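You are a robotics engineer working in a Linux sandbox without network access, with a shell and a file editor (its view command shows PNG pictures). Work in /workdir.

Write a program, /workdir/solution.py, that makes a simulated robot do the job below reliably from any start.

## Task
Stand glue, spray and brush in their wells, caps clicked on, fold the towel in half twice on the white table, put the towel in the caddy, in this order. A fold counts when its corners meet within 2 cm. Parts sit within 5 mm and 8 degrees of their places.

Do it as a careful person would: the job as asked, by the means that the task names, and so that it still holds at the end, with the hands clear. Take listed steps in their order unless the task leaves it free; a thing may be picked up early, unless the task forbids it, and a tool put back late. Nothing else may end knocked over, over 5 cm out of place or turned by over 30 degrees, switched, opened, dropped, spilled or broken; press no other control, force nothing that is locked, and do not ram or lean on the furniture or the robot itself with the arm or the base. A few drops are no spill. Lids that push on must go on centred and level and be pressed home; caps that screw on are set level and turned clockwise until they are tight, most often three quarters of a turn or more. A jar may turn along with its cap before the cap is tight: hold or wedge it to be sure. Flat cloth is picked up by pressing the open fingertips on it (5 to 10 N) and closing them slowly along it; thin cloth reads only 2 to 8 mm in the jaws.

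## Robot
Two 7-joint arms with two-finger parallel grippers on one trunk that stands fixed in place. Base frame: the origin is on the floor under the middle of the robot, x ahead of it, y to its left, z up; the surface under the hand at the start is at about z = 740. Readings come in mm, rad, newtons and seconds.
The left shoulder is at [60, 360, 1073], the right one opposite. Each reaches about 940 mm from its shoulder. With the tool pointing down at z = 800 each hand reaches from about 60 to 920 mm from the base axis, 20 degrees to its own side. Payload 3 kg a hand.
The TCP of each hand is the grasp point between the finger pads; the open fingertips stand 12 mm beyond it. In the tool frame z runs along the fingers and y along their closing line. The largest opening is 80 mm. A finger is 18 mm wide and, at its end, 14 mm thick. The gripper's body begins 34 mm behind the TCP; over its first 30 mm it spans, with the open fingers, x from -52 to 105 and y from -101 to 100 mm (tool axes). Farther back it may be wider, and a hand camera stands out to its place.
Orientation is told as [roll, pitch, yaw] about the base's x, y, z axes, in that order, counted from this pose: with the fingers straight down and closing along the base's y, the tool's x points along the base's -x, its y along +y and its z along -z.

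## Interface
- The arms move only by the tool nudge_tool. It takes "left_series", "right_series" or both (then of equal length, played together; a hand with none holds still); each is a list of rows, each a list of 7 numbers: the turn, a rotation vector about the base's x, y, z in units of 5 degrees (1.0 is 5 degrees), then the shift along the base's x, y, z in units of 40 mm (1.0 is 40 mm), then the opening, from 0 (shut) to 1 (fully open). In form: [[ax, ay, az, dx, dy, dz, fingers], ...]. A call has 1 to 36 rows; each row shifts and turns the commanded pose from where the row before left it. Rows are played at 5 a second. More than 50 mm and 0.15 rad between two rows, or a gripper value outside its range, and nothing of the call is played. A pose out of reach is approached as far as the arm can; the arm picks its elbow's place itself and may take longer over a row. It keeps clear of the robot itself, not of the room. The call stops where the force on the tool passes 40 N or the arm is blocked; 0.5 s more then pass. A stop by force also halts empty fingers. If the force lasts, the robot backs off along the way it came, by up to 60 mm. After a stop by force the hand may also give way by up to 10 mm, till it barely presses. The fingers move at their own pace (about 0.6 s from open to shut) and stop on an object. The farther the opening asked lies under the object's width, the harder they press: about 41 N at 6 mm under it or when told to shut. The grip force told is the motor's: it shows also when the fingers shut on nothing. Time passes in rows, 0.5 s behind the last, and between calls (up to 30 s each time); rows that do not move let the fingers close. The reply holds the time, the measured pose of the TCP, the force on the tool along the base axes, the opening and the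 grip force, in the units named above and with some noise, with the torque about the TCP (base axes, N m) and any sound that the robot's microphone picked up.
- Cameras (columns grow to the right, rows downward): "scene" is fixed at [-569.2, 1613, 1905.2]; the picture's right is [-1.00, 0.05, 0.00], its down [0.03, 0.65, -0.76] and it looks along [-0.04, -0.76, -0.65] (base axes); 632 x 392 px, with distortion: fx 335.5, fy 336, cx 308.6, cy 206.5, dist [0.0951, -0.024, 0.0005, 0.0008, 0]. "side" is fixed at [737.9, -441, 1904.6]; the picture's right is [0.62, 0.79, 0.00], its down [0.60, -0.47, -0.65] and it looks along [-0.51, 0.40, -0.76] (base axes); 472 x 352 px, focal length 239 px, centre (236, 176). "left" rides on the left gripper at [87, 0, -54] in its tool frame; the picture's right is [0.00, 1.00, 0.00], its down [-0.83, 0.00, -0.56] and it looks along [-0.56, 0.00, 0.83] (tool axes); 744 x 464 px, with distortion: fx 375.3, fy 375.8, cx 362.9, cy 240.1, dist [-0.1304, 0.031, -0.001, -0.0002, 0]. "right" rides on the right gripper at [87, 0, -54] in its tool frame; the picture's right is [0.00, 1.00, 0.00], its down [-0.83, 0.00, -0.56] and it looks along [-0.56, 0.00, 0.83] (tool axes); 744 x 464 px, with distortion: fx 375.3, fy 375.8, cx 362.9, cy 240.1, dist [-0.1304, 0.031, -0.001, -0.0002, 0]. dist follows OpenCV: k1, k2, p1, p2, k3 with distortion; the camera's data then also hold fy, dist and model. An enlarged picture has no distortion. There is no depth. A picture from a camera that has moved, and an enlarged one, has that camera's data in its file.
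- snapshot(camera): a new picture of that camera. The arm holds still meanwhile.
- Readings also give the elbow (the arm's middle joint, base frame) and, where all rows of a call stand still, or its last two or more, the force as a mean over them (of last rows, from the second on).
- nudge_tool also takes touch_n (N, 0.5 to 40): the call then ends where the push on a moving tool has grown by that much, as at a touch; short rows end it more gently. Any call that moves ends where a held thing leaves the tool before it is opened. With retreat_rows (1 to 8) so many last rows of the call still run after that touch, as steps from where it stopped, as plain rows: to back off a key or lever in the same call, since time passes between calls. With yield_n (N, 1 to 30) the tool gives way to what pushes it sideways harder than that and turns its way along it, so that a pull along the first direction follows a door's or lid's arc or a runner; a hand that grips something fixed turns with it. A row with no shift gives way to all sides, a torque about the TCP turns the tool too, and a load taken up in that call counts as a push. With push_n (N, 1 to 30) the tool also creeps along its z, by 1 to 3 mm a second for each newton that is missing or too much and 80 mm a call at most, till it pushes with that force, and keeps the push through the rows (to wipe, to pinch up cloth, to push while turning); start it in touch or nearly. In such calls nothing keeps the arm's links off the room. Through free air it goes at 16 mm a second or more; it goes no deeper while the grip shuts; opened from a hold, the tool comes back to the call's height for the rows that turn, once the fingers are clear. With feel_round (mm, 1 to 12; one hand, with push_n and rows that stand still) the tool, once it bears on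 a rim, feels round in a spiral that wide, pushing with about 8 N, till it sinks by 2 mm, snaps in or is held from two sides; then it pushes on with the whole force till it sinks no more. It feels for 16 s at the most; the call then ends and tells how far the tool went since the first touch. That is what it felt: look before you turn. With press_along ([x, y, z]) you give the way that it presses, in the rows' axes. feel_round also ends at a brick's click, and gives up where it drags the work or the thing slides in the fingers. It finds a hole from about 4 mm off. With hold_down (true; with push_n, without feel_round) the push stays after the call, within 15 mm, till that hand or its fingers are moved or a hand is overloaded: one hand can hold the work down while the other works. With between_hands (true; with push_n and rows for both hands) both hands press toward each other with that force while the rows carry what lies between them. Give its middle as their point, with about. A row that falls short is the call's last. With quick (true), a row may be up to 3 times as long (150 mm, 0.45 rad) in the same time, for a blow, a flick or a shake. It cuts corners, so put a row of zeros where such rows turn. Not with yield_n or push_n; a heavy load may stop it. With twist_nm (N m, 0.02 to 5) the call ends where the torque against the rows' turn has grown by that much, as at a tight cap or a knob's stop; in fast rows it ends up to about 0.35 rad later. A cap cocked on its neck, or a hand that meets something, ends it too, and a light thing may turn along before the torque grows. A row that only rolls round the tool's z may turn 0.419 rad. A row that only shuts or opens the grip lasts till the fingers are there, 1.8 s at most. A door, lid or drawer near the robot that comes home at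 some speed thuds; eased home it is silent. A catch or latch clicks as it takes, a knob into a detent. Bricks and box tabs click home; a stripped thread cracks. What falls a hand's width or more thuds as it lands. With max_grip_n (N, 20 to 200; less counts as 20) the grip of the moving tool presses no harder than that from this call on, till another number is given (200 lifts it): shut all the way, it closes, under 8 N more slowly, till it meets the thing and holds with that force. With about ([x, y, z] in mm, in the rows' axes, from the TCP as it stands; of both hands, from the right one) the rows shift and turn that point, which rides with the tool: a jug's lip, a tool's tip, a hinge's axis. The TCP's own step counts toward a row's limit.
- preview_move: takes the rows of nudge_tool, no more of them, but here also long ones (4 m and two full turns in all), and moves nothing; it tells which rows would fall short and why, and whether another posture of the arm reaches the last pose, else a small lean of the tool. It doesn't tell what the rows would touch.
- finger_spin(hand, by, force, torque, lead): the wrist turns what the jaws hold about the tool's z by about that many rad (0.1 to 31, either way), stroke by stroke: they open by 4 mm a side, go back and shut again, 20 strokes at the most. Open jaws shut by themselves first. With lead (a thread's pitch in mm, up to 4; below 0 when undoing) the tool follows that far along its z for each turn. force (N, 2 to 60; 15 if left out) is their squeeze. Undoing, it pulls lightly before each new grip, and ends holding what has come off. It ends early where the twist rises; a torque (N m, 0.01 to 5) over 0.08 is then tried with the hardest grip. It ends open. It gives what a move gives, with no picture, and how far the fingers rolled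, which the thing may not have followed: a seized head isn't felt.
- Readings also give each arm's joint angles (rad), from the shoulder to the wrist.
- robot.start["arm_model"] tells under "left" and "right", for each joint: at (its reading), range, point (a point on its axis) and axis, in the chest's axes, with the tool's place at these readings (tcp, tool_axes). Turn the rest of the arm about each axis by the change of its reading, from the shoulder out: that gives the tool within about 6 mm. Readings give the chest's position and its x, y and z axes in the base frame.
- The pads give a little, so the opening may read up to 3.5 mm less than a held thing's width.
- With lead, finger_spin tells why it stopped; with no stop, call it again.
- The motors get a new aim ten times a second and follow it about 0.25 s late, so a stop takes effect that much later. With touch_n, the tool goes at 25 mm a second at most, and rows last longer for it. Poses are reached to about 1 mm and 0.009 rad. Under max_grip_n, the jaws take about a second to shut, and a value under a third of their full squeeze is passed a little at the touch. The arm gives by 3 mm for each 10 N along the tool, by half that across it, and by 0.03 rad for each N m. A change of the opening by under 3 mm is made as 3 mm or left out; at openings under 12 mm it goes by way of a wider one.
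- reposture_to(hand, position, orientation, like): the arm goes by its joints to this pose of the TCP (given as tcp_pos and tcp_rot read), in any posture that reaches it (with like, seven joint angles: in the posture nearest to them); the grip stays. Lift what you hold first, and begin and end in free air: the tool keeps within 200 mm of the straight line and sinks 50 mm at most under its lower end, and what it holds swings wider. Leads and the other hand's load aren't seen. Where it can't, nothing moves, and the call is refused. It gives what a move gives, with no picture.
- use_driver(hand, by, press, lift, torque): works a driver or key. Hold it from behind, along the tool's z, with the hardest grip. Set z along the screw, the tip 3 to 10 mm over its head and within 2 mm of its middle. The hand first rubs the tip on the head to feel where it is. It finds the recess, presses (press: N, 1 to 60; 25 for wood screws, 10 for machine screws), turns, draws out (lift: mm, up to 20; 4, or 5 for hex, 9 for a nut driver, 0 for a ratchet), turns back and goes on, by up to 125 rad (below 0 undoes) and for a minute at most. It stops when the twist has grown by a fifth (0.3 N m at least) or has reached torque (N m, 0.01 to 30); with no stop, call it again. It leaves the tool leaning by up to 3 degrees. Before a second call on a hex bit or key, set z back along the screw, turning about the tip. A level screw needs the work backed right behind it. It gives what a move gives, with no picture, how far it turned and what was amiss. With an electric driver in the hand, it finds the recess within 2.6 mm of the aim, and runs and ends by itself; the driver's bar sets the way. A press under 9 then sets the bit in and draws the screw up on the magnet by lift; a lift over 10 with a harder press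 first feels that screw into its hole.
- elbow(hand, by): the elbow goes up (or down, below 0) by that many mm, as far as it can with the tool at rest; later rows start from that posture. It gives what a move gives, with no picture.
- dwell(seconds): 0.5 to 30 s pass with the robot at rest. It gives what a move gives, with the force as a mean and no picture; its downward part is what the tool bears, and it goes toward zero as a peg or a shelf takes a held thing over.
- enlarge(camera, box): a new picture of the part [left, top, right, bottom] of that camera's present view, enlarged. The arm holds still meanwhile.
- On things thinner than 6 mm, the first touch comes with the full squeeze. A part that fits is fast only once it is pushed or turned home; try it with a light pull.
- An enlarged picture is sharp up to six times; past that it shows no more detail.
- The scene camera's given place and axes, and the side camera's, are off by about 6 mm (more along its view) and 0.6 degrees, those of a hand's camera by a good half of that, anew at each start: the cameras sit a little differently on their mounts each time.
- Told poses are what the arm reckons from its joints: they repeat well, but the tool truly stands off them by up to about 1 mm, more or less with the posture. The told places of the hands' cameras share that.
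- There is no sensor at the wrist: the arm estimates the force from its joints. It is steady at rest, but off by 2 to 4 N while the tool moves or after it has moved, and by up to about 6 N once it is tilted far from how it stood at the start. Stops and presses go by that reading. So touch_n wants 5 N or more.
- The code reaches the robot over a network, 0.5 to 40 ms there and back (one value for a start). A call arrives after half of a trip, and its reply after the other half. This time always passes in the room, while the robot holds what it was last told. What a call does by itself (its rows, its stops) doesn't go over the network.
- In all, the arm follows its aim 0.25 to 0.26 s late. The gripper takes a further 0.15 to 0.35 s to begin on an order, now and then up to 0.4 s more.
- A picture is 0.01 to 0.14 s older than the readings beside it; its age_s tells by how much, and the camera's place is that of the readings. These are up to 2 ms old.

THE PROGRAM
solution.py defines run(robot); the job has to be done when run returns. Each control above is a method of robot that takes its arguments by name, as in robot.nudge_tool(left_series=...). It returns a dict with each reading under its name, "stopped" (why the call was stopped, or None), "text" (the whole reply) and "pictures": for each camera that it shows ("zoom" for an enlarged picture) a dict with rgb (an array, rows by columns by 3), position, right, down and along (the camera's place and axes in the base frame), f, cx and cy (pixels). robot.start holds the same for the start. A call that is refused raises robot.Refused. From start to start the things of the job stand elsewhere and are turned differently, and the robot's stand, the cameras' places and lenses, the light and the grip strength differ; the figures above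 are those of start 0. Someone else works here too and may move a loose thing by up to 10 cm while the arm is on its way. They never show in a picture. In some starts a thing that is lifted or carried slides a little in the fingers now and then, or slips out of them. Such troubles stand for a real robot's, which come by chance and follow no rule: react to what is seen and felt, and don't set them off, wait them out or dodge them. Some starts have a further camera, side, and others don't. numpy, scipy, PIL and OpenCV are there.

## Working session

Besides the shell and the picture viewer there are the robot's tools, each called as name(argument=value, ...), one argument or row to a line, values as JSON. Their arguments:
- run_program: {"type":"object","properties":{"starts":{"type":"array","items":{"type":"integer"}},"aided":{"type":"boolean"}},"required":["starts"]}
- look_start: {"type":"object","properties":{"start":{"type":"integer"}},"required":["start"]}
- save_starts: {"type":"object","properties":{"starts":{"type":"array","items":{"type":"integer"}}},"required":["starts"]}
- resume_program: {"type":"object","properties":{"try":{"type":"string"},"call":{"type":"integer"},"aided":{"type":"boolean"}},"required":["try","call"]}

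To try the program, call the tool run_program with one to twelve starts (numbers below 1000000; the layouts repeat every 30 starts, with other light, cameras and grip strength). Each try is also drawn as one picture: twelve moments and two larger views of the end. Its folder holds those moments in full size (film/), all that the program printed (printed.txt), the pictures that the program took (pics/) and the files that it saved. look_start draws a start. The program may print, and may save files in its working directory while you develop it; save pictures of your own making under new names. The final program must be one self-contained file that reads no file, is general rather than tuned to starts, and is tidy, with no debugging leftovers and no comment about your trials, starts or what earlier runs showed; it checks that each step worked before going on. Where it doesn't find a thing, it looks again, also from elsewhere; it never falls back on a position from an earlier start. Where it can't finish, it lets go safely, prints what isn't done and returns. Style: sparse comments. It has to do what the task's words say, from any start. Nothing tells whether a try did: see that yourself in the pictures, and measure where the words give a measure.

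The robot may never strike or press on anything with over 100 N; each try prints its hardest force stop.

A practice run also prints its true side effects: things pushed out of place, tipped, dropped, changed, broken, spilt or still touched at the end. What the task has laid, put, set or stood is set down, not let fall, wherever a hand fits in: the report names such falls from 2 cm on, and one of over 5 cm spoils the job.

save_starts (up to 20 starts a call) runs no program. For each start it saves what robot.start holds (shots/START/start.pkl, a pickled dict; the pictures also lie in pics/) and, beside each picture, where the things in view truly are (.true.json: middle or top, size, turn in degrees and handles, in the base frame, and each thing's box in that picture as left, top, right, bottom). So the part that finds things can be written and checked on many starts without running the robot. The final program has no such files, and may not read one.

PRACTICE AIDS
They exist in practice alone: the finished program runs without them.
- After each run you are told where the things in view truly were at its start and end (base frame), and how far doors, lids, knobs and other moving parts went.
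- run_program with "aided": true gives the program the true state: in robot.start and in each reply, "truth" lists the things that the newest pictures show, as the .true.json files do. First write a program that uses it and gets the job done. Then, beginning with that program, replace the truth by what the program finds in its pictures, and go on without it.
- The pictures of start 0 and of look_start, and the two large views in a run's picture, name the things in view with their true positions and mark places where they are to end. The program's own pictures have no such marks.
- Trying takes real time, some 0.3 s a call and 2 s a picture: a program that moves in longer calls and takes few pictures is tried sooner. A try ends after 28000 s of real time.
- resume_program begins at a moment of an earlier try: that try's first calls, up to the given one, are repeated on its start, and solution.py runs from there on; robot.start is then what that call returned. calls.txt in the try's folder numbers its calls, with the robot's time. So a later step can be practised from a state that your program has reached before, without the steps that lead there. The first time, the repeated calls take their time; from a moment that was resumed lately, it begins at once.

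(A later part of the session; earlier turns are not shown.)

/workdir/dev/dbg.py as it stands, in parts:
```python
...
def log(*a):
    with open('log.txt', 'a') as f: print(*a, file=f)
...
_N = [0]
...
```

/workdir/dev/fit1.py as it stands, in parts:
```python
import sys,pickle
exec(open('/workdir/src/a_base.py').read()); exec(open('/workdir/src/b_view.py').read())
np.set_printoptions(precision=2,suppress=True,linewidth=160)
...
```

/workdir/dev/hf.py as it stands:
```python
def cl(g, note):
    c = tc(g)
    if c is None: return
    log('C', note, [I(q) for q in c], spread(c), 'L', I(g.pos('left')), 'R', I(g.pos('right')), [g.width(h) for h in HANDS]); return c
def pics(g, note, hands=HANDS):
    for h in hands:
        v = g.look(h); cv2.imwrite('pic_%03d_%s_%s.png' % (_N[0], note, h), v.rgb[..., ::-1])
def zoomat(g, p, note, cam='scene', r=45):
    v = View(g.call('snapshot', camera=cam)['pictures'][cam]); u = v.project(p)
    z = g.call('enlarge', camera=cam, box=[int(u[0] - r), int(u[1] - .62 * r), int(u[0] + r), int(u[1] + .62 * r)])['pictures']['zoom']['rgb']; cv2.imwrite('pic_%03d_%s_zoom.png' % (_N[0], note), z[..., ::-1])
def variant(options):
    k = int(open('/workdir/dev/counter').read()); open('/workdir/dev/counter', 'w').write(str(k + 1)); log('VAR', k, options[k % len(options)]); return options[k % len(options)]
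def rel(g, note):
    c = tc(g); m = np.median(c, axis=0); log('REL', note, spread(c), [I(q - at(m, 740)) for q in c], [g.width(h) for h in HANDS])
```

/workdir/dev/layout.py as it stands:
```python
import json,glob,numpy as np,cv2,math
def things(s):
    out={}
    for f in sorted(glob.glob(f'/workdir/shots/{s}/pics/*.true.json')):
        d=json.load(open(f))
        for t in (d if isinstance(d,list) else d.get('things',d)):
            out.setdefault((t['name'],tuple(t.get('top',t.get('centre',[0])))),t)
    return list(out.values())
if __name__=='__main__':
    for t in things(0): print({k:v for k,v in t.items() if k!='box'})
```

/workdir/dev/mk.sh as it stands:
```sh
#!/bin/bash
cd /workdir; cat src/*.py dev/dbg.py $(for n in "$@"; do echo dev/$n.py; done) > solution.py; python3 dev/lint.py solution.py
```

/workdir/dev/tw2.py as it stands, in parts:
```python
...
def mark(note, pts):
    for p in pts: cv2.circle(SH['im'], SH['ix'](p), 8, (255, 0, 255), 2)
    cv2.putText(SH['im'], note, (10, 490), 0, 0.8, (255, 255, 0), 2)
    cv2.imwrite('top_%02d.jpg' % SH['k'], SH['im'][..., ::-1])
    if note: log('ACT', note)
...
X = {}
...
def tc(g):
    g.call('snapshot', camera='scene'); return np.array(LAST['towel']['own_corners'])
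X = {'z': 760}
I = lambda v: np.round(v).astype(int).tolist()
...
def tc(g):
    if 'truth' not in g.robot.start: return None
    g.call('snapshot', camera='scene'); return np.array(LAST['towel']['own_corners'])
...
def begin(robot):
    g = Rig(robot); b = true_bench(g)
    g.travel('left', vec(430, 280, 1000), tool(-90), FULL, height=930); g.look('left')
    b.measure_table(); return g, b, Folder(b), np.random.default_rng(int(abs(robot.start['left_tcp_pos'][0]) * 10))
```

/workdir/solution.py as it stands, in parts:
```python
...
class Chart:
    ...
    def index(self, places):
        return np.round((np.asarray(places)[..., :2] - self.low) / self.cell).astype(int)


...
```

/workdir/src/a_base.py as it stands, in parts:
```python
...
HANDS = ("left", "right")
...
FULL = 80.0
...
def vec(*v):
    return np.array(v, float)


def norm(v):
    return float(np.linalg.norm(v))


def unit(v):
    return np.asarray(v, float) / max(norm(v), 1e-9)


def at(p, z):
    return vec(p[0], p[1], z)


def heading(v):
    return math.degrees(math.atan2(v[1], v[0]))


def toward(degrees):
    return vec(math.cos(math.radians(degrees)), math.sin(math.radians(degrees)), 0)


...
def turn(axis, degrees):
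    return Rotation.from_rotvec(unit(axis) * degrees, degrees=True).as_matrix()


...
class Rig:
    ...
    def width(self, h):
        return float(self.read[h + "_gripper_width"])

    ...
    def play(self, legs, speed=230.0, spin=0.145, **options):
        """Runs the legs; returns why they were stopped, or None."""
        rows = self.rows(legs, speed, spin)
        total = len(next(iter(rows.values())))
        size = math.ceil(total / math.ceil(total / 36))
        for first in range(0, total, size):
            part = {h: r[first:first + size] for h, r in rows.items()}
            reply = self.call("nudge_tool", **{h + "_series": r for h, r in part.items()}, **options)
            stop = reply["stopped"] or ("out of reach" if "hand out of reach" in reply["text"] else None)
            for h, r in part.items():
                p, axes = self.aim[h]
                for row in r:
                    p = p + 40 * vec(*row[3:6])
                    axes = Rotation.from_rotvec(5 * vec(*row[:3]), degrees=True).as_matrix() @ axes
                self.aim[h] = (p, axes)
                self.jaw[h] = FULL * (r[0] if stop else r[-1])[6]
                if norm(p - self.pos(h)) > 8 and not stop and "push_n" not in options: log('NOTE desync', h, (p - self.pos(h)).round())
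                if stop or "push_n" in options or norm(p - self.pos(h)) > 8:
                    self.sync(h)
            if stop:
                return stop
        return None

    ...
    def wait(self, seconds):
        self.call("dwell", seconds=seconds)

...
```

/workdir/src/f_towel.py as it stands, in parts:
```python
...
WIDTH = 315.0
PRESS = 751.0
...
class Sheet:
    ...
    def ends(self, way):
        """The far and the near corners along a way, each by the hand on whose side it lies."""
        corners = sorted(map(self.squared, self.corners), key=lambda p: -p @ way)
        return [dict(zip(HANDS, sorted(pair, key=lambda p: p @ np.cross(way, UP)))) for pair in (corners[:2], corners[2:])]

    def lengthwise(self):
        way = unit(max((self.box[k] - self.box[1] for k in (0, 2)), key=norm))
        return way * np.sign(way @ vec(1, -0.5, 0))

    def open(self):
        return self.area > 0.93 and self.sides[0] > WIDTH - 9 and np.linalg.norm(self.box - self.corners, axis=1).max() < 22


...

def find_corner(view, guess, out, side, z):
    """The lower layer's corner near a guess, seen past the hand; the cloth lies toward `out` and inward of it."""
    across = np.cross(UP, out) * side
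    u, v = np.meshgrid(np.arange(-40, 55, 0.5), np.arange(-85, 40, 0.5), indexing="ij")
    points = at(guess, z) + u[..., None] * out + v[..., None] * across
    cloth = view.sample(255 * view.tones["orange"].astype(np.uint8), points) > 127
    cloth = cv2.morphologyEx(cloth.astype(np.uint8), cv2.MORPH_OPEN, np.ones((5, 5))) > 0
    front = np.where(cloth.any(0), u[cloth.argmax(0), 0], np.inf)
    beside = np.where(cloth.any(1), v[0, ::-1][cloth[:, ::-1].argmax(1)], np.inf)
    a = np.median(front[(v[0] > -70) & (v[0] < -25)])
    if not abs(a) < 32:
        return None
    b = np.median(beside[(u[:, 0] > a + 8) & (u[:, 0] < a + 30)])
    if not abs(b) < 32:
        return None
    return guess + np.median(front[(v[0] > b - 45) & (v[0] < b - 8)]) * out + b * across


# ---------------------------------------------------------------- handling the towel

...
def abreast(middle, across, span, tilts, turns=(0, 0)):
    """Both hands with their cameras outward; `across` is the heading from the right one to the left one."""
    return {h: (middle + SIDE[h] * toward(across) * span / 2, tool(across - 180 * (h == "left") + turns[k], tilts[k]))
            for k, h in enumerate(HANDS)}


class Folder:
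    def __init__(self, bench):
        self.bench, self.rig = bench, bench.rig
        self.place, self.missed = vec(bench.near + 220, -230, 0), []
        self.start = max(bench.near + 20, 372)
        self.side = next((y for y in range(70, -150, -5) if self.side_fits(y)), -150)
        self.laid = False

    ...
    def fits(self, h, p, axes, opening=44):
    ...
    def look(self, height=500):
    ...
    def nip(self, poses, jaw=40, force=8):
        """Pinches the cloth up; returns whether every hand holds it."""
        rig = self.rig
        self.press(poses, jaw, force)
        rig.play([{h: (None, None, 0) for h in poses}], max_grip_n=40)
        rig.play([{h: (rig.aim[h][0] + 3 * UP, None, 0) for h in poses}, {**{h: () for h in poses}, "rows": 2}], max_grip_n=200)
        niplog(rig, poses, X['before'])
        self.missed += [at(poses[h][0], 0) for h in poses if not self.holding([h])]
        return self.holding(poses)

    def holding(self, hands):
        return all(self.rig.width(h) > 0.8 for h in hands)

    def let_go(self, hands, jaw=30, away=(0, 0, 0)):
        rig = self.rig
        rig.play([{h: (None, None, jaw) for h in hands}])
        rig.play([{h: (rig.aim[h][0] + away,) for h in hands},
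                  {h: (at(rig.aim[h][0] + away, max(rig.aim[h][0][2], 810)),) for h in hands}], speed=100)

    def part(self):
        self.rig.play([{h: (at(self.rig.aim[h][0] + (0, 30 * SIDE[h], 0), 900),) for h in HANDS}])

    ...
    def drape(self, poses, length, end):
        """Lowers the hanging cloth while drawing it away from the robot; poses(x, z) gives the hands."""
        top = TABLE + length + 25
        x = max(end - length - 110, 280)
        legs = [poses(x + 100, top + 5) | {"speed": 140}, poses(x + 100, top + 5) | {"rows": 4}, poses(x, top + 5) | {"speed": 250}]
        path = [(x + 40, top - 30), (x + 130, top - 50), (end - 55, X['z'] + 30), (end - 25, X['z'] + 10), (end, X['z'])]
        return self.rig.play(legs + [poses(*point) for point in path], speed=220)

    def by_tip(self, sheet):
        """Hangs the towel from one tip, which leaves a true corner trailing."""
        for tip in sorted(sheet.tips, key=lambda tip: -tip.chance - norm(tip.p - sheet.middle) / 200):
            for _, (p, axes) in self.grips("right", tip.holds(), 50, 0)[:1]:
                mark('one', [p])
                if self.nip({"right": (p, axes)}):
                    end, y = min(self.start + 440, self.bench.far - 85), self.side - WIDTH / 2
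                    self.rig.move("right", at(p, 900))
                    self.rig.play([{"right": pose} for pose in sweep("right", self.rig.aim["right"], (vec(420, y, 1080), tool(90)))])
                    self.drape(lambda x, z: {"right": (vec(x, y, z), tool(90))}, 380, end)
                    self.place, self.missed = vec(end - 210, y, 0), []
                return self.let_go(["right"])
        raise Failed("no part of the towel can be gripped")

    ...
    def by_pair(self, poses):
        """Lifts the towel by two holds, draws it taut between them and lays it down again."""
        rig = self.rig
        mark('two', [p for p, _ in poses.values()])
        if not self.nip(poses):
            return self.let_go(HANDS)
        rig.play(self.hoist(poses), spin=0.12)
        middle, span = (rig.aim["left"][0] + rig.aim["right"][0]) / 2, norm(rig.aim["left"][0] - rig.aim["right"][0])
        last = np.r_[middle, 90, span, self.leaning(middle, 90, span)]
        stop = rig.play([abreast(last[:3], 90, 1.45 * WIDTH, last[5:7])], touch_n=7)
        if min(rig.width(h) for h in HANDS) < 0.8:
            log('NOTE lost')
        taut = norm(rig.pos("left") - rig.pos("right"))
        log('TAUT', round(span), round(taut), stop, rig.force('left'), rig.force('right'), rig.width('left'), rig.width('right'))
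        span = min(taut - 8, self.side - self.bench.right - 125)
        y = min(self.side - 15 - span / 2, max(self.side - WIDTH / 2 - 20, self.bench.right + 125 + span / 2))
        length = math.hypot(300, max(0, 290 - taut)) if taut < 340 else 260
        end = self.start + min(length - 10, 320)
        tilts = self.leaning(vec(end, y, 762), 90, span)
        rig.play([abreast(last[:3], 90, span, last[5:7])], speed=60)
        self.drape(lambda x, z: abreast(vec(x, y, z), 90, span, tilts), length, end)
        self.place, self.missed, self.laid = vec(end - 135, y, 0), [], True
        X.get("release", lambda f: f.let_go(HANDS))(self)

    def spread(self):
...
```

```bash
cd /workdir; cat dev/old/d_stow_v1.py
```

```text
# ---------------------------------------------------------------- glue, spray, brush and caps

ORDER = ("glue", "spray", "brush", "glue cap", "spray cap")
GRIP_HEIGHT = {"glue": 55.0, "spray": 66.0, "brush": 62.0, "glue cap": 21.0, "spray cap": 26.0}


def hand_points(opening):
    """Points on the skin of the fingers, gripper, camera and wrist, in the tool's axes."""
    near = opening / 2
    boxes = [(-32, 32, -101, 101, -105, -34), (-53, -30, -19, 19, -82, -43), (30, 105, -22, 22, -80, -40), (-50, 50, -50, 50, -260, -105)]
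    for s in (-1, 1):
        boxes += [(-9, 9, s * near, s * (near + 14), -10, TIP), (-11, 11, s * near, s * (near + 27), -34, -10)]
    points = []
    for box in boxes:
        lines = [np.linspace(a, b, 2 + int(abs(b - a) / 14)) for a, b in zip(box[::2], box[1::2])]
        grid = np.stack(np.meshgrid(*lines, indexing="ij"), -1)
        skin = np.ones(grid.shape[:3], bool)
        skin[1:-1, 1:-1, 1:-1] = False
        points.append(grid[skin])
    return np.vstack(points)


class Stower:
    def __init__(self, rig):
        self.rig, self.caddy, self.hand = rig, None, "left"
        self.done, self.loose, self.calibrated = set(), {}, set()

    # ------------------------------------------------------------ looking

    def use(self, h):
        if h != self.hand:
            self.rig.park(self.hand)
            self.hand = h
        if h not in self.calibrated:
            self.calibrate()

    def vantages(self, target, wishes):
        """Pictures of a place, for each wish (yaw, tilt, distance) from as near that yaw as the arm allows."""
        rig, h, views, used = self.rig, self.hand, [], []
        for yaw, tilt, distance in wishes:
            for change in (0, -30, 30, -60, 60, -90, -120, 90):
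                axes = tool(SIDE[h] * (yaw + change), tilt)
                p = target - distance * axes @ vec(-0.45, 0, 0.89) - axes @ LENS
                fresh = all(abs(yaw + change - a) > 50 or tilt != b for a, b in used)
                if fresh and 300 < norm((p - shoulder(h))[:2]) < 760 and rig.reaches(h, rig.route(h, rig.aim[h], (p, axes), 910)):
                    rig.travel(h, p, axes, FULL)
                    views.append(rig.look(h))
                    used.append((yaw + change, tilt))
                    break
        return views

    def seek_caddy(self):
        rig, h = self.rig, self.hand
        for x, y in ((470, 180), (540, 380), (500, -50), (620, 200), (400, 450), (500, -300)):
            for view in self.vantages(vec(x, y, TABLE), [(0, 28, 500)]):
                self.caddy = find_caddy(view)
                if self.caddy:
                    return
        raise Failed("the caddy was not found")

    def calibrate(self):
        for _ in range(3):
            if not self.caddy:
                self.seek_caddy()
            views = self.vantages(self.caddy.place((0, 40, FLOOR)), [(0, 28, 330), (0, 0, 320), (-90, 0, 320)])
            result = calibrate(views, self.caddy) if len(views) > 1 else None
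            if result:
                self.rig.mount[self.hand], self.caddy = result
                self.calibrated.add(self.hand)
                return
            self.caddy = None
        raise Failed("the caddy could not be measured")

    def standing(self):
        return {name: stowed(name, self.caddy, name + " cap" in self.done) for name in WELLS if name in self.done}

    def survey(self, attempt=0):
        """Finds the caddy again, checks what is stowed and finds what is loose."""
        for _ in range(3):
            yaw = -40 * (attempt % 3)
            views = self.vantages(self.caddy.place((0, 40, BLOCK)), [(yaw, 0, 330 + 50 * attempt), (yaw - 75, 0, 330 + 50 * attempt)])
            fits = [self.caddy.refined(view) for view in views]
            if fits and all(fits) and norm(fits[0].pose[:2] - fits[-1].pose[:2]) < 5:
                break
            self.seek_caddy()
        else:
            raise Failed("the caddy could not be measured")
        self.caddy = Caddy(np.mean([fit.pose for fit in fits], 0))
        blank = [np.zeros_like(view.open) for view in views]
        for name in WELLS:
            yaws = range(0, 180, 15) if name == "brush" else [0]
            options = {(): 0.35, (name,): max(agreement(stowed(name, self.caddy, False, yaw), views, blank) for yaw in yaws)}
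            if name in SHOULDERS:
                options[name, name + " cap"] = agreement(stowed(name, self.caddy, True), views, blank)
            log('  stowed?', name, np.round(list(options.values()), 2))
            self.done = self.done - {name, name + " cap"} | set(max(options, key=options.get))
        self.loose = {}
        for name in ORDER:
            if name not in self.done:
                thing = find_thing(name, views, self.caddy, self.others())
                if thing:
                    self.loose[name] = thing
                log('  found', name, thing and (thing.place((0, 0, thing.height / 2)).round(1), round(thing.lean())))

    def others(self, but=None):
        return [thing for name, thing in (self.standing() | self.loose).items() if name != but]

    # ------------------------------------------------------------ planning

    def headroom(self, points, things, margin=3.0):
        """How far the points stay above the table, the caddy and the things."""
        points = points[points[:, 2] < 900]
        if not len(points):
            return 50.0
        under = self.caddy.level(points, margin)
        if things:
            discs = np.vstack([thing.discs() for thing in things])
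            over = np.linalg.norm(points[:, None, :2] - discs[:, :2], axis=2) < discs[:, 3] + margin + 5
            under = np.maximum(under, (over * discs[:, 2]).max(1))
        return float((points[:, 2] - under).min())

    def room(self, pose, opening, things, margin=3.0):
        return self.headroom(pose[0] + hand_points(opening) @ pose[1].T, things, margin)

    def grasp(self, thing, axes):
        """The hand's place for a grip on the thing with these axes."""
        p = thing.place((0, 0, GRIP_HEIGHT[thing.name]))
        if thing.lean() > 45:
            lowest = (hand_points(0)[:, 2] > -11) * (hand_points(0) @ axes[2])
            rise = max(0, thing.p[2] - thing.radius + 2 - lowest.min() - p[2])
            p = p - axes[:, 2] * rise / -axes[2, 2]
        return p, axes

    def goal(self, name):
        """Where the thing's foot ends, and how far above that it first meets something."""
        if name in WELLS:
            return self.caddy.well(name), BLOCK - FLOOR
        bottle = self.standing()[name.split()[0]]
        return bottle.place((0, 0, SHOULDERS[bottle.name])), bottle.height - SHOULDERS[bottle.name]

    def options(self, thing, h):
        """Grips and the hand's poses at the goal, the most promising first."""
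        foot, _ = self.goal(thing.name)
        jaw = 2 * thing.radius + 18
        things = self.others(thing.name)
        easy = [heading(p - shoulder(h)) - 20 * SIDE[h] for p in (thing.p, foot)]
        lying = thing.lean() > 45
        if lying:
            grips = [(0.3 * (15 + tilt), tool(heading(thing.axes[:, 2]) + 180, tilt)) for tilt in (-15, -8)]
        else:
            grips = [(abs(a) / 60, tool(easy[0] + a)) for a in range(-105, 106, 15)]
        found = []
        for cost, axes in grips:
            pick = self.grasp(thing, axes)
            rooms = [self.room(pick, jaw, things, margin) for margin in (2, 9)]
            if rooms[0] < 1:
                continue
            cost += 2 * (rooms[1] < 1)
            yaw, tilt, _ = angles(h, *pick)
            for a in range(-180, 180, 15) if lying else range(-105, 106, 15):
                end = tool(easy[1] + a, tilt + 90 * lying)
                place = (foot + end @ axes.T @ (pick[0] - thing.p), end)
                strain = abs(wrap(easy[1] + a - heading(foot - shoulder(h)))) if lying else abs(a)
                if not lying or strain < 125:
                    found.append((cost + (abs(strain - 70) / 30 if lying else strain / 60 + abs(easy[1] + a - yaw) / 60), pick, place))
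        things = [other for other in things if other.name != thing.name.split()[0]]
        for strict in (True, False):
            for _, pick, place in sorted(found, key=lambda option: option[0]):
                if (self.room(place, jaw, things, 9) > 5) == strict and self.room(place, jaw, things) > 2:
                    yield pick, place

    def plan(self, thing):
        rig = self.rig
        for h in (self.hand, OTHER[self.hand]):
            for pick, place in itertools.islice(self.options(thing, h), 14):
                poses = rig.route(h, rig.aim[h], pick, 910) + rig.route(h, pick, place, 910)
                if rig.reaches(h, poses):
                    return h, pick, place
        raise Failed(f"no way to take the {thing.name} to its place")

    # ------------------------------------------------------------ handling

    def pose(self):
        return self.rig.pos(self.hand), self.rig.axes(self.hand)

    def take(self, thing, pick):
        """Looks once more from just above, grips, and returns the thing as it is held."""
        rig, h, name = self.rig, self.hand, thing.name
        rise = thing.discs()[:, 2].max() + TIP + 22 - pick[0][2]
        rig.travel(h, pick[0] + max(rise, 50) * UP, pick[1], 2 * thing.radius + 18)
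        view = rig.look(h)
        hidden = covered(view, self.others(name))
        moves = np.diag([3, 3, 0, 0, 0, 0.05 * (thing.lean() > 45)])
        seen = thing.refined(view, moves, thing.place((0, 0, thing.middle)), hidden)
        log('  pre', name, (seen.p - thing.p).round(1), round(agreement(seen, [view], [hidden]), 2))
        if agreement(seen, [view], [hidden]) < 0.5:
            raise Failed(f"the {name} is no longer where it was seen")
        p, axes = self.grasp(seen, seen.axes @ thing.axes.T @ pick[1])
        rig.move(h, at(p, seen.discs()[:, 2].max() + TIP + 6), axes, speed=80)
        if rig.move(h, p + rig.aim[h][0] - rig.pos(h), touch_n=8):
            raise Failed(f"the fingers met something beside the {name}")
        rig.grip(h, 0)
        if not self.holds(seen):
            raise Failed(f"the fingers missed the {name}")
        view = rig.look(h)
        return self.by_foot(seen.refined(view, self.play_in_hand(3, 0.03, 0.008), self.pose()[0]), view)

    def holds(self, thing):
        return -4 < self.rig.width(self.hand) - 2 * thing.radius < 2.5

    def play_in_hand(self, level, upward, swing):
        """The shifts and turns that are likely for a thing between the pads."""
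        axes = self.pose()[1]
        moves = np.zeros((4, 6))
        moves[:3, :3] = 1.5 * axes[:, 1], level * unit(np.cross(axes[:, 1], UP)), upward * UP
        moves[3, 3:] = swing * axes[:, 1]
        return moves

    def by_foot(self, held, view):
        return held.refined(view, np.c_[held.axes[:, :2].T, np.zeros((2, 3))], held.p, span=(-1, 12))

    def gauge(self, held, view):
        """The held thing as it sits in the fingers now."""
        if not self.holds(held):
            raise Failed(f"the {held.name} slipped out")
        pivot, blank = self.pose()[0], np.zeros_like(view.open)
        moves = self.play_in_hand(1, 1, math.radians(1))[1:]
        sunk = BLOCK - held.p[2] + 15 if held.name in WELLS else -1

        def score(q):
            return held.moved(q @ moves, pivot).match(view, blank)[0] * (1 - 0.003 * (abs(q[0]) + abs(q[2])))

        start = max((vec(0, -d, 0) for d in range(0, 26, 2)), key=score)
        now = held.moved(climb(score, start, (2, 2, 4), 2)[0] @ moves, pivot)
        now = now.refined(view, self.play_in_hand(1, 3, 0.03), pivot, span=(sunk, 200))
        log('  gauge', (now.p - held.p).round(1), round(np.degrees(norm(twist(held.axes, now.axes))), 1), round(agreement(now, [view], [blank]), 2))
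        if norm(now.p - held.p) < 3 and norm(twist(held.axes, now.axes)) < 0.06:
            return held
        log('NOTE slid', (now.p - held.p).round(0), round(np.degrees(norm(twist(held.axes, now.axes)))))
        return self.by_foot(now, view) if sunk < 0 else now

    def carry(self, held, place):
        """Takes it, as low as is safe, to where the camera sees both it and its place."""
        rig, h = self.rig, self.hand
        start = self.pose()
        things = self.others(held.name)
        body = (held.place(np.vstack([corners for _, corners in held.parts])) - start[0]) @ start[1]
        skin = np.vstack([hand_points(2 * held.radius), body])
        p, axes = place[0] + (self.goal(held.name)[1] + 26) * UP, place[1]
        if axes[2, 2] > -0.7:
            p = max((p + d * axes[:, 1] - 65 * at(axes[:, 2], 0) for d in (-55, 55)),
                    key=lambda q: self.headroom(q + skin @ axes.T, things, 15))
        for height in np.arange(max(start[0][2] + 15, p[2]), 950, 10):
            poses = rig.route(h, start, (p, axes), height)
            steps = [(a[0] + f * (b[0] - a[0]), spun(f * twist(a[1], b[1])) @ a[1])
                     for a, b in zip(poses, poses[1:]) for f in np.linspace(0, 1, 7)]
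            if all(self.headroom(q + skin @ turned.T, things, 8) > 22 for q, turned in steps) and rig.reaches(h, poses):
                break
        rig.travel(h, p, axes, height=height, speed=130, spin=0.11)
        return held.carried(start, self.pose())

    def target(self, held, view):
        """Where the held thing's foot is to end, from a close picture."""
        name = held.name
        if name in WELLS:
            caddy = self.caddy.centred(view, name, covered(view, [held, *self.others(name)]))
            if caddy is None:
                caddy = self.caddy.refined(view) or find_caddy(view)
                log('NOTE no well', caddy and (caddy.pose - self.caddy.pose).round(1))
            self.caddy = caddy or self.caddy
            return self.caddy.well(name)
        bottle = self.standing()[name.split()[0]]
        hidden = covered(view, [held])
        seen = bottle.refined(view, np.diag([1.5, 1.5, 0, 0, 0, 0]), bottle.p, hidden, span=(55, 200))
        log('  bottle', (seen.p - bottle.p).round(1), round(agreement(seen, [view], [hidden]), 2))
        return seen.place((0, 0, SHOULDERS[bottle.name]))

    def steer(self, held, foot, gaps):
        """Brings the held thing upright over a place in steps, each making good the arm's lag."""
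        rig, h = self.rig, self.hand
        for k, gap in enumerate(gaps):
            start = self.pose()
            spin = spun(np.cross(held.axes[:, 2], UP))
            lag = at(rig.aim[h][0] - start[0], 0) * (k > 0)
            wish = foot + gap * UP + spin @ (start[0] - held.p) + lag
            far = norm(wish - start[0]) > 30
            stop = rig.move(h, wish, spin @ (rig.aim[h][1] if k else start[1]), **({"speed": 70} if far else {"touch_n": 9}))
            held = held.carried(start, self.pose())
            if stop:
                break
        log('  off', (held.p - foot).round(1), round(held.lean(), 1))
        return held

    def lower(self, held, foot, force):
        rig, h, start = self.rig, self.hand, self.pose()
        rig.shift(h, (foot[2] - held.p[2] - 0.3 * force) * UP, touch_n=force, speed=20 if force < 10 else 10)
        log('  left', round(held.carried(start, self.pose()).p[2] - foot[2], 1))
        return held.carried(start, self.pose())

    def seat(self, held):
        rig, h, name = self.rig, self.hand, held.name
        view = rig.look(h)
        held = self.gauge(held, view)
        tr(rig, name)
        foot, entry = self.target(held, view), self.goal(name)[1]
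        show(view, [held], self.caddy, 'hover')
        clicks = rig.clicks
        held = self.lower(self.steer(held, foot, (entry + 17, entry + 9, entry + 3)), foot, 9)
        if held.p[2] > foot[2] + 4 and rig.clicks == clicks:
            view = rig.look(h)
            held = self.gauge(held, view)
            show(view, [held], self.caddy, 'stuck')
            tr(rig, name)
        if held.p[2] > foot[2] + 6 and rig.clicks == clicks:
            start = self.pose()
            rig.play([{h: (), "rows": 10}], push_n=8, feel_round=4, press_along=[0, 0, -1])
            held = held.carried(start, self.pose())
            log('  left F', round(held.p[2] - foot[2], 1))
        for force in (14, 22, 30) if name not in WELLS else ():
            if rig.clicks == clicks:
                held = self.lower(held, foot, force)
        rig.play([{h: (None, None, 2 * held.radius + 12), "rows": 3, "slow": True}])
        rig.move(h, None, None, 2 * held.radius + 26 if name == "brush" else None)
        rig.move(h, at(rig.aim[h][0], 900), speed=100)

    def run(self):
        rig = self.rig
        rig.park("right")
        self.use("left")
        tries = dict.fromkeys(ORDER, 0)
        while True:
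            self.survey()
            name = next((name for name in ORDER if name not in self.done), None)
            if name is None:
                return
            tries[name] += 1
            if tries[name] > 3:
                raise Failed(f"the {name} could not be put in place")
            log('=== ', name)
            try:
                if name not in self.loose:
                    raise Failed(f"the {name} was not found")
                thing = self.loose[name]
                h, pick, place = self.plan(thing)
                log('  plan', h, angles(h, *pick).round(), angles(h, *place).round())
                self.use(h)
                self.seat(self.carry(self.take(thing, pick), place))
            except Failed as trouble:
                log('TROUBLE', trouble)
                tr(rig, name)
                rig.move(self.hand, None, None, min(FULL, rig.width(self.hand) + 25))
                rig.move(self.hand, at(rig.aim[self.hand][0], max(910, rig.aim[self.hand][0][2])), speed=100)
```

View /workdir/start0/pics/000_side.png

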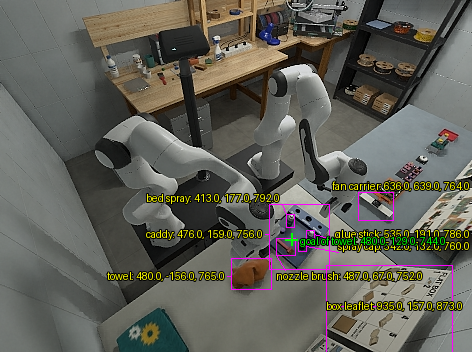

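```bash
cd /workdir; grep -h -o "stopped in row[^/]*" runs/0[3-6]*/log.txt | sed 's/[0-9][0-9.]*/N/g' | cut -c1-150 | sort | uniq -c | sort -rn | head; grep -h "out of reach" runs/0[3-6]*/log.txt | head -3 | cut -c1-600; cat dev/layout2.py | head -40; ls shots | wc -l
```

```text
    212 stopped in row N (right hand): the force on the tool changed by as much as was asked; the commanded pose now lies on the row's line, as far along as t
    196 stopped in row N (left hand): the force on the tool changed by as much as was asked; the commanded pose now lies on the row's line, as far along as th
     22 stopped in row N (right hand): the force on the tool passed its limit at N N (the readings are from after the stop); the commanded pose is now the mea
     13 stopped in row N (right hand): the held thing left the tool; the commanded pose is now the measured one
      6 stopped in row N (left hand): the held thing left the tool; the commanded pose is now the measured one
      1 stopped in row N (right hand): the held thing left the tool; the commanded pose is now the measured one [-N  N -N] [ N  N -N] N N
      1 stopped in row N (right hand): the held thing left the tool; the commanded pose is now the measured one [ N -N -N] [-N -N -N] N N
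      1 stopped in row N (left hand): the held thing left the tool; the commanded pose is now the measured one [-N  N -N] [-N  N -N] N N
      1 stopped in row N (left hand): the held thing left the tool; the commanded pose is now the measured one [ N  N -N] [ N -N  N] N N
      1 stopped in row N (left hand): the held thing left the tool; the commanded pose is now the measured one [ N  N  -N] [ N -N -N] N N
#104 nudge_tool w1.9 t193.8 | L [439.2, -96.6, 918.8] r[3, -14, -66] F[1.5, 0.6, 1.2] w80.0 g0 !! left hand out of reach, approached as far as the arm can: row 9 (row 9: the arm would meet the other arm; short by 4.0 mm and 0.0 rad)
#105 nudge_tool w1.4 t195.3 | L [440.2, -97.6, 917.6] r[3, -14, -66] F[-1.1, -0.4, 0.5] w40.1 g0 | R [503.9, -277.7, 793.5] r[-3, -17, 121] F[1.0, -1.1, 0.8] w39.7 g0 !! left hand out of reach, approached as far as the arm can: row 1 (row 1: the arm would meet the other arm; short by 24.0 mm and 0.017 rad)
#106 nudge_tool w2.6 t198.1 | L [441.0, -121.0, 874.0] r[3, -14, -66] F[-0.1, -0.6, 0.8] w40.1 g0 | R [502.6, -277.4, 781.4] r[-3, -17, 121] F[0.9, -0.6, -0.7] w39.7 g0 !! left hand out of reach, approached as far as the arm can: row 11 (row 11: the arm would meet the other arm; short by 4.0 mm and 0.0 rad)
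exec(open('/workdir/dev/layout.py').read().split("if __name__")[0])
import pickle
ims=[]
for s in range(30):
    T=things(s); im=np.full((450,750,3),60,np.uint8)
    def px(p): return (int((750-p[1])/2),int((1100-p[0])/2))
    def rect(c,size,yaw,col,fill=-1):
        a=math.radians(yaw); R=np.array([[math.cos(a),-math.sin(a)],[math.sin(a),math.cos(a)]])
        P=[np.array(c[:2])+R@(np.array(size[:2])*np.array(k)/2) for k in ((1,1),(1,-1),(-1,-1),(-1,1))]
        cv2.fillPoly(im,[np.array([px(p) for p in P])],col); return np.array(P)
    line=f'{s:2d} '
    for t in T:
        if t['name']=='white table': rect(t['top'],t['size'],t['yaw'],(230,230,230)); line+=f"edge {t['top'][0]-395:.0f} ty {t['top'][1]:.0f} "
    for t in T:
        n=t['name']
        if n=='white table' or (n=='caddy' and 'top' in t): continue
        if n=='towel':
            cv2.fillPoly(im,[np.array([px(p) for p in t['corners']])],(0,128,255)); line+=f" towel {t['centre'][:2]}"; continue
        if 'size' not in t or 'centre' not in t: line+=' ?'+n; continue
        if n in('glue stick','bed spray','nozzle brush','glue cap','spray cap'): continue
        P=rect(t['centre'],t['size'],t.get('yaw',0),(160,60,0) if n=='caddy' else (0,160,0))
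        if n=='caddy':
            c=[u for u in T if u['name']=='caddy' and 'top' in u][0]
            line+=f" caddy {c['top'][:2]} yaw {c['yaw']:.0f} ymin {P[:,1].min():.0f}"
            cv2.circle(im,px(np.array(c['top'][:2])+143*np.array([-math.sin(math.radians(c['yaw'])),math.cos(math.radians(c['yaw']))])),8,(0,0,255),-1)
        elif P[:,1].min()<300: line+=f" [{n} x{P[:,0].min():.0f}..{P[:,0].max():.0f} y{P[:,1].min():.0f}..{P[:,1].max():.0f} z{t['foot_top_z'][1]:.0f}]"
    cv2.circle(im,px((60,360)),387,(0,0,255),1); cv2.circle(im,px((60,-360)),387,(255,0,0),1); cv2.circle(im,px((60,-360)),150,(255,0,0),1)
    cv2.putText(im,str(s),(10,440),0,1.5,(0,255,255),3)
    ims.append(cv2.resize(im,(375,225),interpolation=cv2.INTER_AREA)); print(line)
cv2.imwrite('/workdir/view/a.png',np.vstack([np.hstack(ims[k:k+5]) for k in range(0,30,5)]))
30
```

```bash
cd /workdir; cp src/g_fold.py dev/old/g_fold_v1.py; cp src/f_towel.py dev/old/f_towel_v2.py
python3 - <<'E'
import re
s=open('src/f_towel.py').read()
a=s.index('def find_corner'); b=s.index('# ---------------------------------------------------------------- handling the towel')
s=s[:a]+s[b:]
s=s.replace('''    def lengthwise(self):
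        way = unit(max((self.box[k] - self.box[1] for k in (0, 2)), key=norm))
        return way * np.sign(way @ vec(1, -0.5, 0))

    def open(self):
        return self.area > 0.93 and self.sides[0] > WIDTH - 9 and np.linalg.norm(self.box - self.corners, axis=1).max() < 22
''','''    def axis(self, wish):
        """The direction of a side that comes nearest to the wished one."""
        return max((unit(a - b) for a, b in zip(self.box, np.roll(self.box, 1, 0))), key=lambda way: way @ wish)

    def lengthwise(self):
        return self.axis(vec(0, 1, 0)) if False else (lambda way: way * np.sign(way[1]))(unit(max((self.box[k] - self.box[1] for k in (0, 2)), key=norm)))

    def blunt(self):
        return np.linalg.norm(self.box - self.corners, axis=1).max()

    def open(self):
        return self.area > 0.93 and self.sides[0] > WIDTH - 9 and self.blunt() < X.get('blunt', 14)
''')
s=s.replace("self.place, self.missed = vec(bench.near + 220, -230, 0), []","self.place = vec(bench.near + 220, -230, 0)")
s=s.replace("        self.missed += [at(poses[h][0], 0) for h in poses if not self.holding([h])]\n","")
s=s.replace("self.place, self.missed = vec(end - 210, y, 0), []","self.place = vec(end - 210, y, 0)")
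s=s.replace("self.place, self.missed, self.laid = vec(end - 135, y, 0), [], True","self.place, self.laid = vec(end - 135, y, 0), True")
s=s.replace("(end - 55, X['z'] + 30), (end - 25, X['z'] + 10), (end, X['z'])","(end - 55, 798), (end - 25, 778), (end, 768)")
s=s.replace('X.get("release", lambda f: f.let_go(HANDS))(self)','self.let_go(HANDS, away=(20, 0, 0))')
open('src/f_towel.py','w').write(s)
s=open('src/a_base.py').read()
s=s.replace('''            for h, r in part.items():
                p, axes = self.aim[h]''','''            last = re.search(r"stopped in row (\\d+)", reply["text"])
            for h, r in part.items():
                p, axes = self.aim[h]''')
s=s.replace("self.jaw[h] = FULL * (r[0] if stop else r[-1])[6]","self.jaw[h] = FULL * r[min(int(last[1]) if last else 36, len(r)) - 1][6]")
open('src/a_base.py','w').write(s)
E
cat > src/g_fold.py <<'E'

    # ------------------------------------------------------------ folding

    def midline(self, sheet, way, inset):
        """Middle, heading and length of the line across `way` that halves the towel."""
        far, near = sheet.ends(way)
        left, right = ((far[h] + near[h]) / 2 for h in HANDS)
        return (left + right) / 2, heading(left - right) % 360, norm(left - right) - 2 * inset

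    def lane(self):
        return max(self.side - WIDTH / 2 - 20, min(self.side - WIDTH / 2, self.bench.right + 125 + WIDTH / 2))

    def lay(self, span, tilts, start, way, path):
        """Lays the hanging halves down along x; each point of the path is a distance, a height and a roll."""
        def poses(ahead, z, roll):
            level = abreast(vec(start + way * ahead, self.lane(), z), 90, span, tilts)
            return {h: (p, turn((0, way, 0), roll) @ axes) for h, (p, axes) in level.items()}

        self.rig.play([poses(0, 932, 0), poses(0, 930, path[0][2])], speed=150, spin=0.1)
        self.rig.wait(1)
        rel(self.rig, 'hang')
        self.rig.play([poses(*point) for point in path], speed=120)
        rel(self.rig, 'laid')
        self.place = vec(start + way * (path[-1][0] - 80), self.lane(), 0)
        self.let_go(HANDS, X['open'], (X['away'] * way, 0, 0))

    def first_fold(self, sheet):
        middle, across, span = self.midline(sheet, sheet.axis(vec(1, 0, 0)), 16)
        poses = abreast(at(middle, PRESS), across, span, (0, 0))
        mark('fold1', [p for p, _ in poses.values()]); c = tc(self.rig); log('MID', I(middle), round(across), round(span), None if c is None else (I(c.mean(0) - middle), [I(q) for q in c]), [self.fits(h, *poses[h]) for h in HANDS])
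        if not self.nip(poses, X['jaw1']):
            return self.let_go(HANDS)
        self.rig.play([abreast(at(middle, 930), across, span, (0, 0))], speed=110)
        self.lay(span, (0, 0), self.start + 30, 1, X['path1'])
        pairlog(self.rig, c, across)
        return True

    def second_fold(self, sheet):
        middle, across, span = self.midline(sheet, sheet.lengthwise(), 12)
        poses = abreast(at(middle, PRESS + 3), across, span, (-17, -17))
        mark('fold2', [p for p, _ in poses.values()]); c = tc(self.rig); log('MID', I(middle), round(across), round(span), None if c is None else (I(c.mean(0) - middle), [I(q) for q in c]), [self.fits(h, *poses[h], FULL) for h in HANDS])
        if not self.nip(poses, FULL):
            self.let_go(HANDS)
            return self.part()
        self.rig.play([abreast(at(middle, 935), across, span, (-17, -17))], speed=100)
        self.rig.play([abreast(vec(500, self.lane(), 930), a, span, (-17, -17)) for a in np.linspace(across, 90, 7)[1:]], speed=100, spin=0.1)
        self.lay(span, (-8, -20), *X['lay2'], X['path2'])
        self.part()
        rel(self.rig, 'PACKET')
        return True
E
cat >> dev/hf.py <<'E'
def rel(g, note):
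    c = tc(g)
    if c is None: return
    m = np.median(c, axis=0); log('REL', note, spread(c), [I(q - at(m, 740)) for q in c], [g.width(h) for h in HANDS])
def pairlog(g, c0, across):
    if c0 is None: return
    c = tc(g); a = toward(across); w = toward(across - 90); o = sorted(range(4), key=lambda k: -c0[k] @ a)
    log('STRIP top-bottom', [I(c[max(p, key=lambda k: c[k][2])] - c[min(p, key=lambda k: c[k][2])]) for p in (o[:2], o[2:])])
X.update(jaw1=44, open=30, away=10, lay2=(720, -1),
         path1=[(40, 895, 0), (100, 860, 0), (180, 800, 0), (210, 770, 0), (230, 760, 0)],
         path2=[(0, 887, 45), (60, 862, 45), (110, 832, 45), (150, 812, 45), (190, 778, 25), (210, 764, 10)])
E
cat > dev/e38.py <<'E'
def run(robot):
    g, b, f, rng = begin(robot)
    s = f.spread(); log('FLAT at call', _N[0])
    if not f.first_fold(s): return
    s = f.look(420); log('STRIP at call', _N[0])
    if not f.second_fold(s): return
    s = f.look(350); log('PACKET at call', _N[0])
E
bash dev/mk.sh tw2 hf e38
```

```text
(no output)
```

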